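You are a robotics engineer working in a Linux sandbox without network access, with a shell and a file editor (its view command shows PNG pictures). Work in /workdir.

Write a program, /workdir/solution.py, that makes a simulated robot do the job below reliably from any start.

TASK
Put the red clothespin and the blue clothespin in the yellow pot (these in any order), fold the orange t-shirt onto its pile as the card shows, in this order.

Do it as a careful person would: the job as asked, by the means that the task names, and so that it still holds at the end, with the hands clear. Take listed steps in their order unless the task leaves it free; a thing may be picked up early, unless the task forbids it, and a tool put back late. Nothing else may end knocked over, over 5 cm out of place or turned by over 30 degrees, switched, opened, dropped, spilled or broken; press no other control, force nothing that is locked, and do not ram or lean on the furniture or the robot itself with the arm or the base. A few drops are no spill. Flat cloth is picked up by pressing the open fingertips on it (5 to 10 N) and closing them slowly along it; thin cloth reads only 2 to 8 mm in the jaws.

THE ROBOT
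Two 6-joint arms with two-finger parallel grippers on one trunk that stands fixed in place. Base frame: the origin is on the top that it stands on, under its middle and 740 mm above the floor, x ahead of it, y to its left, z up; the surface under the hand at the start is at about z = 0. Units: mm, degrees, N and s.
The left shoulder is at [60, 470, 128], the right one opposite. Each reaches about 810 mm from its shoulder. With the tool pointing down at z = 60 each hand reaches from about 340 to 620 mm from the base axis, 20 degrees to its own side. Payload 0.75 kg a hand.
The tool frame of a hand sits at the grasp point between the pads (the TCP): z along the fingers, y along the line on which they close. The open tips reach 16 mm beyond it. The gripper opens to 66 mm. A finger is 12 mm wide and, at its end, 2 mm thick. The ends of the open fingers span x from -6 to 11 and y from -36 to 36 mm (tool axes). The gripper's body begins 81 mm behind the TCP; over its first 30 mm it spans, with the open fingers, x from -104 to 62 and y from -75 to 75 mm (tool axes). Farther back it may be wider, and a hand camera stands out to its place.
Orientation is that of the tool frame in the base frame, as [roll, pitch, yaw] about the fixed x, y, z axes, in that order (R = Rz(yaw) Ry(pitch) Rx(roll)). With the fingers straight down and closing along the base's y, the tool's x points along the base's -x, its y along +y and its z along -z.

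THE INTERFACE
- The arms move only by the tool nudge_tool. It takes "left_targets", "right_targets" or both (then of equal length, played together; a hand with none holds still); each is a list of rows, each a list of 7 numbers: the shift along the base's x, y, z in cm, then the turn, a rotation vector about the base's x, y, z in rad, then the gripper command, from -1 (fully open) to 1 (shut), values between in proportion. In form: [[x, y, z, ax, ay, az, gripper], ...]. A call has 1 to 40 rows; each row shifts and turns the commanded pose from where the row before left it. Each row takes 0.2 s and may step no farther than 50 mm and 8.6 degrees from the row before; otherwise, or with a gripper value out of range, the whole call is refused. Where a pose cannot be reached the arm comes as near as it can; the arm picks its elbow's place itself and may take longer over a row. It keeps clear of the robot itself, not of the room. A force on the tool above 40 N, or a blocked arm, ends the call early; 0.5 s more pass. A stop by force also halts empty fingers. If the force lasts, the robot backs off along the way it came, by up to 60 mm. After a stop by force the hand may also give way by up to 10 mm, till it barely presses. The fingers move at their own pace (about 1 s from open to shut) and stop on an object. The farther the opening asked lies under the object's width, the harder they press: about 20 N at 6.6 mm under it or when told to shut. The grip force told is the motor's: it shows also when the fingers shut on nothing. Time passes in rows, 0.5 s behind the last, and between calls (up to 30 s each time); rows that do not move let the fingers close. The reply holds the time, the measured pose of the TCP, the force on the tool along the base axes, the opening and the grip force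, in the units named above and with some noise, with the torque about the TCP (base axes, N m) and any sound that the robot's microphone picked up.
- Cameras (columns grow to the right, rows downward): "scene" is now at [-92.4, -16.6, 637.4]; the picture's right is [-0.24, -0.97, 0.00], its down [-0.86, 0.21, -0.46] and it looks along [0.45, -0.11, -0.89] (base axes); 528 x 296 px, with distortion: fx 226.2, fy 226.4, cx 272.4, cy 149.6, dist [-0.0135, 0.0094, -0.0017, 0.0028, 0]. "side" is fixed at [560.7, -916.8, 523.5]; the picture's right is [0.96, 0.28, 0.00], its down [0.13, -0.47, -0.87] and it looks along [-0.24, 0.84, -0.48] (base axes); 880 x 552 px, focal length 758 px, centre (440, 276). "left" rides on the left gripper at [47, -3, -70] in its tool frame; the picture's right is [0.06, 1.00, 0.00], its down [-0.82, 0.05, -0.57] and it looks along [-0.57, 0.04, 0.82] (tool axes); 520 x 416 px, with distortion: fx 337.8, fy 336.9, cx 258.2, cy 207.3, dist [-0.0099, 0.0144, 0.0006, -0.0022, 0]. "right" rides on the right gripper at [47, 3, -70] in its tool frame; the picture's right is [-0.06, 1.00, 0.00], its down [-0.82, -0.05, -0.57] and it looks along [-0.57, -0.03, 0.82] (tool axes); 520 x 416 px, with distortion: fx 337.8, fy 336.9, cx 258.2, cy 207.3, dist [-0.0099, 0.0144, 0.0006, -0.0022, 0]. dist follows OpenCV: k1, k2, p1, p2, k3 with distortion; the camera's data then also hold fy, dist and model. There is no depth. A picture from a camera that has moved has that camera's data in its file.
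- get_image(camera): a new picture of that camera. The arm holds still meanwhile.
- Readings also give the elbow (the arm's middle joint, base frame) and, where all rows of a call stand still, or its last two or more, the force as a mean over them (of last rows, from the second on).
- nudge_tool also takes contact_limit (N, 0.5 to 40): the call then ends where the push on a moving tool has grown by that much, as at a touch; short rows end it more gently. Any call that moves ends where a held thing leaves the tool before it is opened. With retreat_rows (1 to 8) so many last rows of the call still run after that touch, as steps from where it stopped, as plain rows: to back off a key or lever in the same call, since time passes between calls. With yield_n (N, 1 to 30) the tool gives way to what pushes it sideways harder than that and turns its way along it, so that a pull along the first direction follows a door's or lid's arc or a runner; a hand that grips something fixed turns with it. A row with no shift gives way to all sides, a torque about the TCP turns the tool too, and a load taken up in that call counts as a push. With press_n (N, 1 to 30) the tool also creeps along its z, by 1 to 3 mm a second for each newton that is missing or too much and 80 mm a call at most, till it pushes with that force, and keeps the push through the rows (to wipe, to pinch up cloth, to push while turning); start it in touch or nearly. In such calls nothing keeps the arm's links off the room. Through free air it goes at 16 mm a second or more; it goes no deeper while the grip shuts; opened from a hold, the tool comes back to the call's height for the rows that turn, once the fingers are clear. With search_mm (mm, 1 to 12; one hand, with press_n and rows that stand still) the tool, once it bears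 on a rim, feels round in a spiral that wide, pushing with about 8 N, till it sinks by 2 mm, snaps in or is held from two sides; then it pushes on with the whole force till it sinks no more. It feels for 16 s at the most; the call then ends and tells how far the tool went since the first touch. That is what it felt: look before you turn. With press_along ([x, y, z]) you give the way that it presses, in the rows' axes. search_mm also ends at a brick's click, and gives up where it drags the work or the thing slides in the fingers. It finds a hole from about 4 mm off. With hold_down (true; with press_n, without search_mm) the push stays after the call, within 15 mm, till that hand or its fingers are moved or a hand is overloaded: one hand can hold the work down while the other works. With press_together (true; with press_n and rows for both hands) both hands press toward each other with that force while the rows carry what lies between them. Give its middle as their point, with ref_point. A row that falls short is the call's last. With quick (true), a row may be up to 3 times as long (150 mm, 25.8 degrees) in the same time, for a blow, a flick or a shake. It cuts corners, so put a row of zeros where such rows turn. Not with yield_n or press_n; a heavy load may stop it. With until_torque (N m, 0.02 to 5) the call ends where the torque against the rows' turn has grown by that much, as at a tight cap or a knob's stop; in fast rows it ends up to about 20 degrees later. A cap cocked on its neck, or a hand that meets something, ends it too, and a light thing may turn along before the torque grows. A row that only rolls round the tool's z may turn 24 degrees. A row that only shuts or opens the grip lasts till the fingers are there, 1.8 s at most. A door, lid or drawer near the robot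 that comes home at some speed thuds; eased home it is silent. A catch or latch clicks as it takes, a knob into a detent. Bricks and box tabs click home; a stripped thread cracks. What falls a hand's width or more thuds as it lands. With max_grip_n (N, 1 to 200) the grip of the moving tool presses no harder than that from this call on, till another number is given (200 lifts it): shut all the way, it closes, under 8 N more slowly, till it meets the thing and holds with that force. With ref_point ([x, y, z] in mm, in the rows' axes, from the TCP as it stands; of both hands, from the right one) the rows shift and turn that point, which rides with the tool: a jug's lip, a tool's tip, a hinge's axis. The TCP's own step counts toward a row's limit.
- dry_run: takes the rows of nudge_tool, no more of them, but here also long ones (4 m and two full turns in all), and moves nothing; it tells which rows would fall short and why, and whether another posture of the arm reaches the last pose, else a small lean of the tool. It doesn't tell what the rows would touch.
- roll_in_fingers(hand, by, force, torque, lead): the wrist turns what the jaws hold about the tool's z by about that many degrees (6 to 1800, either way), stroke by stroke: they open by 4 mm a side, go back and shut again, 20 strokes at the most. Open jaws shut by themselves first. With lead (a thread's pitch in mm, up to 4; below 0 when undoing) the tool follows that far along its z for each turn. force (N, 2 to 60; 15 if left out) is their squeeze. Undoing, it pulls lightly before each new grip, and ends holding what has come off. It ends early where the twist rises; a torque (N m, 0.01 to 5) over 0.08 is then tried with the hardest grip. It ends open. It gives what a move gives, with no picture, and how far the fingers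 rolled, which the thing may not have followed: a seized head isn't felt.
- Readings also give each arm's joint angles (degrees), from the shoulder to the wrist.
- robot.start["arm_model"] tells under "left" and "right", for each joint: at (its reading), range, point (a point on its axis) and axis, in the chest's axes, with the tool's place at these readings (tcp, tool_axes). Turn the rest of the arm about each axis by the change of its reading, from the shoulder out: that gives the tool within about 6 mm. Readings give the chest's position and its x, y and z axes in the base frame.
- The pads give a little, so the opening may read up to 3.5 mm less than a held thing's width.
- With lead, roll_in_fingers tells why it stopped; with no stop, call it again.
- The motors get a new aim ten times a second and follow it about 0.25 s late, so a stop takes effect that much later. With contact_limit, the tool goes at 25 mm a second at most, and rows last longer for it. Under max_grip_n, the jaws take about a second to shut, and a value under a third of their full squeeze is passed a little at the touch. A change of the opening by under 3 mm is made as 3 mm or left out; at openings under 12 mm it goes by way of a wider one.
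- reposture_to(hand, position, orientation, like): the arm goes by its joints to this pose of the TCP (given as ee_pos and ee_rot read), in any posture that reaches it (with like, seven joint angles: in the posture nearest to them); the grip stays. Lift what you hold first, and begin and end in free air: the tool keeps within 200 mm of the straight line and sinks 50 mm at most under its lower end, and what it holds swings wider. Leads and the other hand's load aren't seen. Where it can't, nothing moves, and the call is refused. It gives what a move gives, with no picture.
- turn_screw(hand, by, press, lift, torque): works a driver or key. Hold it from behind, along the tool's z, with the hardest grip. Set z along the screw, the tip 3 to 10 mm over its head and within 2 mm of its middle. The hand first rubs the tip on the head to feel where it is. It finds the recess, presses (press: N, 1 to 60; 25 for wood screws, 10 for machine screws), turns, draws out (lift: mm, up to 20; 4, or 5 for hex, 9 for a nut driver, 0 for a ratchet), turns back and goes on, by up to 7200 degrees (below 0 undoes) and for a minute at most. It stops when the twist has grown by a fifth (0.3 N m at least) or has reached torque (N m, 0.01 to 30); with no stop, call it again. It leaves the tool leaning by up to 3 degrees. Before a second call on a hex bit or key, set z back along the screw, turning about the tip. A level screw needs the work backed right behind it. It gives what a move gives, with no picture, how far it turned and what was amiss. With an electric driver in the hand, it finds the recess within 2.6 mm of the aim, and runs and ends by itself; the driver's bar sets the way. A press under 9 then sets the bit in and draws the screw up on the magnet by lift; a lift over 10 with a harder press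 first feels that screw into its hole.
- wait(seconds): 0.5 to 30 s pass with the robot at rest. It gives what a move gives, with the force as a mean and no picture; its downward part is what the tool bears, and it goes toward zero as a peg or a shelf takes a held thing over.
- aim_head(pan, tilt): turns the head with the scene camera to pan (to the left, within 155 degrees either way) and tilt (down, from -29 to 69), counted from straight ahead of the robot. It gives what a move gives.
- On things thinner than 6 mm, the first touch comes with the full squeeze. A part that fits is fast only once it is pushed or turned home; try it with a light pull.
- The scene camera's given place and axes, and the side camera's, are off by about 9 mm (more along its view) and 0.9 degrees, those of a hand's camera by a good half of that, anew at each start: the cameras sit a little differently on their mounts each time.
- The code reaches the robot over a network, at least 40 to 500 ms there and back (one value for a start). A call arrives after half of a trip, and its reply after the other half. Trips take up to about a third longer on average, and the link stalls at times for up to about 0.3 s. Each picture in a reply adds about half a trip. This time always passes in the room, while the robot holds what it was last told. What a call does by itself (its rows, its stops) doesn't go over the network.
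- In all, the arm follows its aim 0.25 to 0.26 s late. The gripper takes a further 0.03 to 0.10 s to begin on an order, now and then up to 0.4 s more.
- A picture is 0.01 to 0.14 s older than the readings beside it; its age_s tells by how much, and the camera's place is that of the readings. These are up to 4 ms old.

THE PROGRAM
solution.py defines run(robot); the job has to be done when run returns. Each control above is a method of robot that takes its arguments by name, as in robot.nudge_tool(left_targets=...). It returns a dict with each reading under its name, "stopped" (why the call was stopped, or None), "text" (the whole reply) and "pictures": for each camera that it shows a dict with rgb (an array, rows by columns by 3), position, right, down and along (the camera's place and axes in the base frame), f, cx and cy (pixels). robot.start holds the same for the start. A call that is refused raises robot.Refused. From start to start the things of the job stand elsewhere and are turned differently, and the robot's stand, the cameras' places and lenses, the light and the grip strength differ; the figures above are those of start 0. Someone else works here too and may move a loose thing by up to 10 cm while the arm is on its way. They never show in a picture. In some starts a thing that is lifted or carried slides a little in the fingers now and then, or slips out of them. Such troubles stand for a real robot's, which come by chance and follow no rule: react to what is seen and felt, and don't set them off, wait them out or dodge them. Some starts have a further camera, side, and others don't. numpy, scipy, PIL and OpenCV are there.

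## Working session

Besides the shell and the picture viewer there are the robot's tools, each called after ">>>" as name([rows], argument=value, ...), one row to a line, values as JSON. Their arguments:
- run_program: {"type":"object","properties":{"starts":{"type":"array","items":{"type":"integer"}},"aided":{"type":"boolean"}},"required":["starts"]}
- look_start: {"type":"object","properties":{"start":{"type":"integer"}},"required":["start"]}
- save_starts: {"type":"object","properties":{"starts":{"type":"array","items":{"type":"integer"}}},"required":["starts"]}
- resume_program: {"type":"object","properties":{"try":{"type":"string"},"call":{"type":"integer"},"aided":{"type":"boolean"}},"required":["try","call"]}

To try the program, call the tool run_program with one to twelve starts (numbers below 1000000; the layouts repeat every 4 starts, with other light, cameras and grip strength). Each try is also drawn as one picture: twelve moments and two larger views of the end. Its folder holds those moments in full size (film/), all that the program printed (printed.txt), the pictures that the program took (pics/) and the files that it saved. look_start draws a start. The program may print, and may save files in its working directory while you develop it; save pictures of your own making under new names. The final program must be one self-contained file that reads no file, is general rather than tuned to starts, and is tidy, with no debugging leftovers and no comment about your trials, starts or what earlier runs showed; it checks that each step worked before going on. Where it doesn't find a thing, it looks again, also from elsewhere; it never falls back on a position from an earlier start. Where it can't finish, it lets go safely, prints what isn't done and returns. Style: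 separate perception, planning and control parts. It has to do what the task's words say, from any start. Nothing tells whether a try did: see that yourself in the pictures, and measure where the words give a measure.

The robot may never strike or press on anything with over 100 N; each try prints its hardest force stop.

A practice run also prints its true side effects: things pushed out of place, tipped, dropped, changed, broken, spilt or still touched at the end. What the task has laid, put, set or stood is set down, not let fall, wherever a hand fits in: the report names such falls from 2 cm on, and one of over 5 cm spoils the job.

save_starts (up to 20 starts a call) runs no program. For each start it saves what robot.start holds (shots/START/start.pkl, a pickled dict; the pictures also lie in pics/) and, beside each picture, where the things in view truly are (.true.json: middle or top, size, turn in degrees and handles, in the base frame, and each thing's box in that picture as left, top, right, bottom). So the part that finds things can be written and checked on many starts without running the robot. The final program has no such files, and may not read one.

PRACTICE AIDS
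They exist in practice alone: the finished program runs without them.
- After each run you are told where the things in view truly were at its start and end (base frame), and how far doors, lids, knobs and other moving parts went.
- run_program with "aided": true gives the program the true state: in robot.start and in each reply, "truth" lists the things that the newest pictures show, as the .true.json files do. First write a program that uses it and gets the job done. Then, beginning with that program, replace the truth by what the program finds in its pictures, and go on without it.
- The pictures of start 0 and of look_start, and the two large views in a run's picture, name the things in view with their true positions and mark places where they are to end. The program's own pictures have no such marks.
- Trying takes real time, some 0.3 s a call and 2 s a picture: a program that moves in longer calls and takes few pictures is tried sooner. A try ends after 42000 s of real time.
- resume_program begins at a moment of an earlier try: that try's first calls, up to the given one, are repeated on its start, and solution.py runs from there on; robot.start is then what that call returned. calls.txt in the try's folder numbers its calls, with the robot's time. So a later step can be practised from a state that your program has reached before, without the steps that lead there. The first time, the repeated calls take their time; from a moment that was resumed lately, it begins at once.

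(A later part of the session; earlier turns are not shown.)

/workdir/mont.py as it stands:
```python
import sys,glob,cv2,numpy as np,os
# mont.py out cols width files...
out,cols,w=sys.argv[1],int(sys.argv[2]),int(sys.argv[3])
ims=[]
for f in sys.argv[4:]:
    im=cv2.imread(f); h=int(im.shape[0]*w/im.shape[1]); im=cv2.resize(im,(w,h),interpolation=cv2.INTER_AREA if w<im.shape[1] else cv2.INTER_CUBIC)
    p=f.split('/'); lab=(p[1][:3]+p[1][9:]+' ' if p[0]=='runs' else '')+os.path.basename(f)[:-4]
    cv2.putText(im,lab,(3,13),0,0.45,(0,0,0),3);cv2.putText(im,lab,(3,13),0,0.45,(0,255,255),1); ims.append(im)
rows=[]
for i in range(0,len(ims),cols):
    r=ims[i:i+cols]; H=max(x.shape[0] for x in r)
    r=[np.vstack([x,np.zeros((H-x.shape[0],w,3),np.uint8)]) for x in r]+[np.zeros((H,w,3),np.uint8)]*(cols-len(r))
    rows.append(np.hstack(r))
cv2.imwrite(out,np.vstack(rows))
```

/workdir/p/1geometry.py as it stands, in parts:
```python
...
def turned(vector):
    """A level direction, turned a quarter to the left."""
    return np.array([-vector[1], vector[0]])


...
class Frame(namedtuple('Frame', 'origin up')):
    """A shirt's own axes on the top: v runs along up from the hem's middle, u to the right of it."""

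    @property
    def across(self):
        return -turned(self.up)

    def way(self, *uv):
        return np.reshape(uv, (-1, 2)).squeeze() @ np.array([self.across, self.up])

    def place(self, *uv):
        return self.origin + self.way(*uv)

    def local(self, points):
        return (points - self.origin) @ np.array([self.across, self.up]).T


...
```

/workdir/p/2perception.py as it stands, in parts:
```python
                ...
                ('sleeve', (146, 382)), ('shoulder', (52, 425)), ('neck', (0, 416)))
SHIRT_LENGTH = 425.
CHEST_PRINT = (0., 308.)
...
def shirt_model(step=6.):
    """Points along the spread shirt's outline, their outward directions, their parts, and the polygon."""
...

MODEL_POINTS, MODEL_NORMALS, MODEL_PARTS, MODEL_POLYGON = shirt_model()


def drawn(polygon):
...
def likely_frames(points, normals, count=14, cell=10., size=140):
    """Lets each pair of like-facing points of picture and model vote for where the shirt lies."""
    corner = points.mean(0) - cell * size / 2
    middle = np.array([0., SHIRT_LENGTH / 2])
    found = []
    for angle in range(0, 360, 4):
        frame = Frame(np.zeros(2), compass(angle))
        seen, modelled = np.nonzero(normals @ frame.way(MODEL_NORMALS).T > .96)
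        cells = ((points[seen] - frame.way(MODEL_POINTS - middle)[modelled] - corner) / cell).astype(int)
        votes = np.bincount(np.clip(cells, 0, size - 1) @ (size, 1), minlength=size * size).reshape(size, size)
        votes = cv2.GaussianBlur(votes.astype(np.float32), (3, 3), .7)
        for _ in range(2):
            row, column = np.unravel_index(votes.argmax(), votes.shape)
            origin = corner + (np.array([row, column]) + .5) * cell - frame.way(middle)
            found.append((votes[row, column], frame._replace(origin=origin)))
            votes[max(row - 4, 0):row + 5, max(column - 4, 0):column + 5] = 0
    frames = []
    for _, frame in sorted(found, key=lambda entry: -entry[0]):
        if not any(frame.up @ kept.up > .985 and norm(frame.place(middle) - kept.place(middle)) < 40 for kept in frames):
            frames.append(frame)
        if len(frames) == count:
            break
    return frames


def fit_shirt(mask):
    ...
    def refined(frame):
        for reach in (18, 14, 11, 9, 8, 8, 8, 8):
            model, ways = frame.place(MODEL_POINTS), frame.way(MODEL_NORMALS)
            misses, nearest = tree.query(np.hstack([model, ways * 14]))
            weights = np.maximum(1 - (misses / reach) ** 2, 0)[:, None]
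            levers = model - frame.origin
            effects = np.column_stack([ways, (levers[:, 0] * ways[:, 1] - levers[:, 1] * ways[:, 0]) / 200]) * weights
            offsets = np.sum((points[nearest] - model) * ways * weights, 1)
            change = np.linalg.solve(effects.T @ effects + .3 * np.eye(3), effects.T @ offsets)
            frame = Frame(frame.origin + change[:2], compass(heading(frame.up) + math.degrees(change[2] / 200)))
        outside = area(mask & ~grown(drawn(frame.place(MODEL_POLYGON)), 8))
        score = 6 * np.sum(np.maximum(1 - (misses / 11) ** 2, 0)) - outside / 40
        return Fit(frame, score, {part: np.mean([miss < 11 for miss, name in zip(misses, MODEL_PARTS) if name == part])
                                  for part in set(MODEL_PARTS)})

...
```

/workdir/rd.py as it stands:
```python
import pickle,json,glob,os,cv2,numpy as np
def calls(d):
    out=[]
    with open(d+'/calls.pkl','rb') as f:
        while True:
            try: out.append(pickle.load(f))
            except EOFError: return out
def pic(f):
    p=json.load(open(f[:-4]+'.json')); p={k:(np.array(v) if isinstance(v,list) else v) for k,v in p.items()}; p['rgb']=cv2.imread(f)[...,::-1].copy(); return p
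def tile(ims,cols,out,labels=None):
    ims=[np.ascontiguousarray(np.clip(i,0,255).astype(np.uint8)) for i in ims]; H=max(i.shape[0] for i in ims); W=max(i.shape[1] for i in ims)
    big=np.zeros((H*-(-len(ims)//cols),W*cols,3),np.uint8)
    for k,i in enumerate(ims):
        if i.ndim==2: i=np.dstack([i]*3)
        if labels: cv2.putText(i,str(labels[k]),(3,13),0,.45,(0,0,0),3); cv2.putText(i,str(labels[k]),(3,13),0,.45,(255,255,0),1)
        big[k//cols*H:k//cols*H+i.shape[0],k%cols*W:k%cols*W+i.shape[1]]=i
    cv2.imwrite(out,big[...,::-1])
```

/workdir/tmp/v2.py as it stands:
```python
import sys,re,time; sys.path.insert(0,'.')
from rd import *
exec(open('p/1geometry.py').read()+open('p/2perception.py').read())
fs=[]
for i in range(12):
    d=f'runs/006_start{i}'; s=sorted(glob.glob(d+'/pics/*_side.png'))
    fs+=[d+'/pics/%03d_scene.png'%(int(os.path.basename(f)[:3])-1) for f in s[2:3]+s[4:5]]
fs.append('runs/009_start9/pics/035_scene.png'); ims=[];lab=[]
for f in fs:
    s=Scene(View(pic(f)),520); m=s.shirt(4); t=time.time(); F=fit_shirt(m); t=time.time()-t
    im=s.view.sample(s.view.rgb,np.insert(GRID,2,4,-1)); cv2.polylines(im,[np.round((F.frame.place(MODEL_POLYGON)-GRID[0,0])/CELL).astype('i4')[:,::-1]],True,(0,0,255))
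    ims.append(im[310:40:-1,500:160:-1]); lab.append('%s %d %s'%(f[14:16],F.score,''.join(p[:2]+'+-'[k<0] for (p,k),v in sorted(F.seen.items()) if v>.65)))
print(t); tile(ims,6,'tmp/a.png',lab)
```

View /workdir/tmp/a.png

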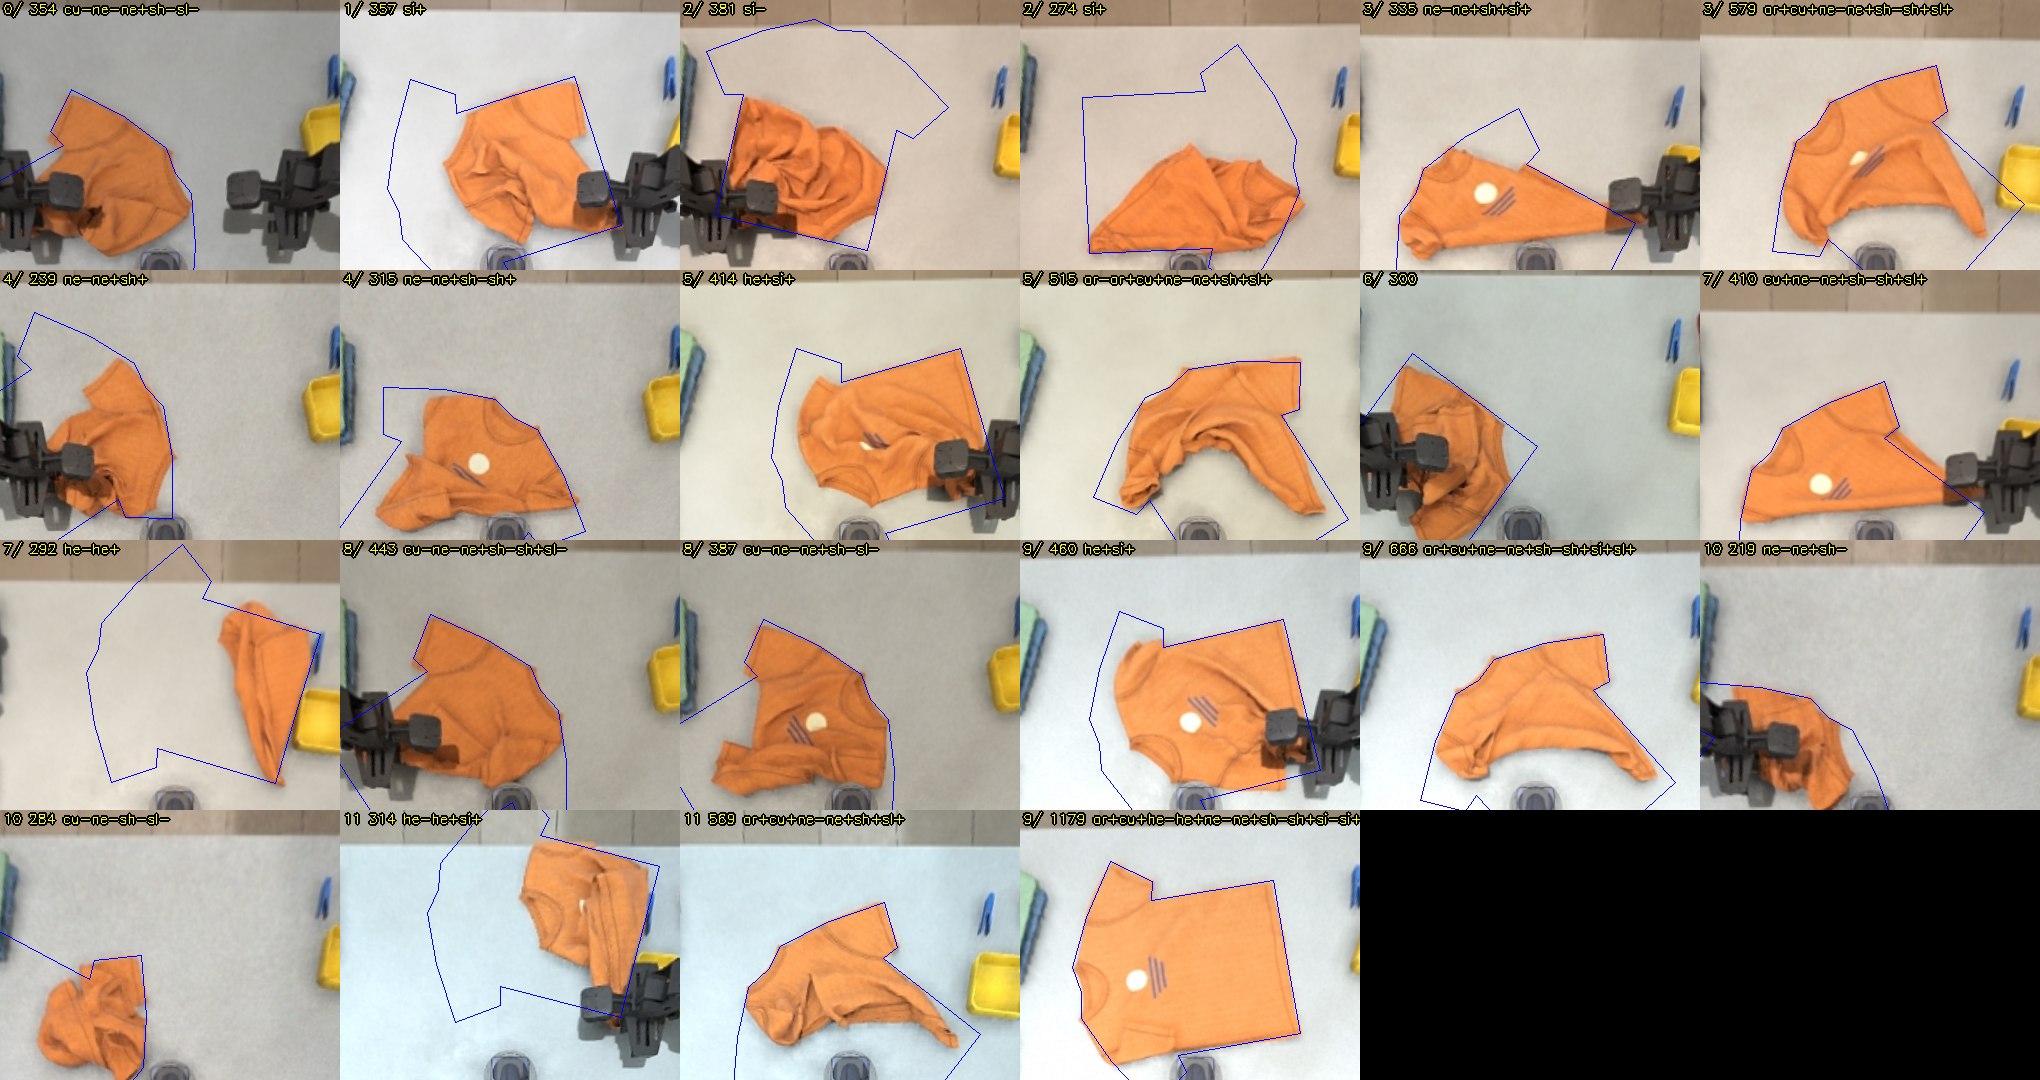

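```bash
cd /workdir && python3 - <<'E'
import re
s=open('p/1geometry.py').read()
s=s.replace("u to the right of it","u to the left of it").replace("        return -turned(self.up)","        return turned(self.up)")
open('p/1geometry.py','w').write(s)
s=open('p/2perception.py').read()
s=s.replace("SHIRT_LENGTH = 425.","TELLING = {'hem': .6, 'side': .6, 'armpit': 2., 'cuff': 1.6, 'sleeve': 1.2, 'shoulder': 1., 'neck': 1.4}\nSHIRT_LENGTH = 425.")
s=s.replace("MODEL_POLYGON = shirt_model()\n","MODEL_POLYGON = shirt_model()\nMODEL_WEIGHTS = np.array([TELLING[part] for part, _ in MODEL_PARTS])\n")
s=s.replace("@ (size, 1), minlength=size * size).reshape(size, size)","@ (size, 1), MODEL_WEIGHTS[modelled], size * size)")
s=s.replace("cv2.GaussianBlur(votes.astype(np.float32), (3, 3), .7)","cv2.GaussianBlur(votes.reshape(size, size), (3, 3), .7)")
s=s.replace("score = 6 * np.sum(np.maximum(1 - (misses / 11) ** 2, 0)) - outside / 40","score = 6 * MODEL_WEIGHTS @ np.maximum(1 - (misses / 11) ** 2, 0) - outside / 80")
open('p/2perception.py','w').write(s)
E
./py tmp/v2.py; cp tmp/a.png tmp/b.png; ls runs/011_start9/pics | grep png | tr '\n' ' '; head -12 runs/011_start9/log.txt | cut -c1-250; ./py mont.py tmp/c.png 4 480 $(ls runs/011_start9/pics/*_left.png | head -4) $(ls runs/012_start9/pics/*_left.png | head -4)
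```

```text
0.0993955135345459
050_left.png 051_right.png 054_left.png 055_right.png 057_side.png 059_scene.png 060_side.png 061_left.png 062_right.png 064_scene.png 065_side.png 070_left.png 071_right.png 073_left.png 074_right.png 077_side.png 079_scene.png 080_side.png 081_left.png 082_right.png 085_scene.png 086_side.png 088_left.png 092_right.png 098_left.png 099_right.png 102_left.png 103_right.png 105_side.png 107_scene.png 108_side.png 109_left.png 110_right.png 113_scene.png 114_side.png 116_left.png 119_right.png over #2 t=61.7 real=259 | l [ 82 132  30] e[ 2 10 -2] F[0 5 1] g35.5 | r [  98 -194   35] e[-1 -3  1] F[1 0 4] g44.0
pressed #3 t=63.4 real=283 | l [ 82 126  23] e[0 0 0] F[ 1  0 12] g35.5 | r [  98 -194   21] e[0 0 0] F[0 1 2] g44.0
pinched #6 t=70.8 real=416 | l [ 80 125  22] e[0 0 0] F[-1  2 10] g2.2 | r [  99 -192   18] e[0 0 0] F[ 2 -1 11] g3.0
   truth [[149, -209, 58], [392, -160, 5], [430, 174, 10], [145, 151, 46], [175, 227, 2]] 0.81 70.0
folded #11 t=75.0 real=497 | l [193 151  27] e[-4  6 -5] F[-5  5  6] g2.2 | r [ 216 -177   27] e[-4 -5 -5] F[-5 -5  2] g3.0
   truth [[212, -196, 11], [392, -160, 5], [430, 174, 10], [197, 165, 7], [176, 227, 2]] 0.76 24.0
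   truth [[225, -191, 9], [392, -160, 5], [430, 174, 10], [208, 165, 8], [181, 227, 2]] 0.75 21.0
over #20 t=83.5 real=620 | l [387 167  30] e[ 0  5 -8] F[-3  3  0] g35.5 | r [ 376 -141   28] e[ -2  -6 -12] F[-4 -5  0] g40.0
pressed #21 t=85.2 real=659 | l [389 164  20] e[0 0 0] F[2 0 6] g35.5 | r [ 379 -137   19] e[0 0 0] F[0 0 3] g40.0
pinched #24 t=88.5 real=714 | l [390 163  20] e[0 0 0] F[ 2 -2 10] g3.3 | r [ 379 -135   17] e[0 0 0] F[-2 -3  9] g3.3
   truth [[226, -191, 9], [344, -156, 31], [320, 157, 105], [210, 164, 9], [185, 226, 2]] 0.55 112.0
folded #29 t=93.0 real=799 | l [183 133  31] e[ 2  0 -1] F[ 1 -3  4] g3.3 | r [ 282 -150   29] e[-1  2 -3] F[1 1 5] g3.3
```

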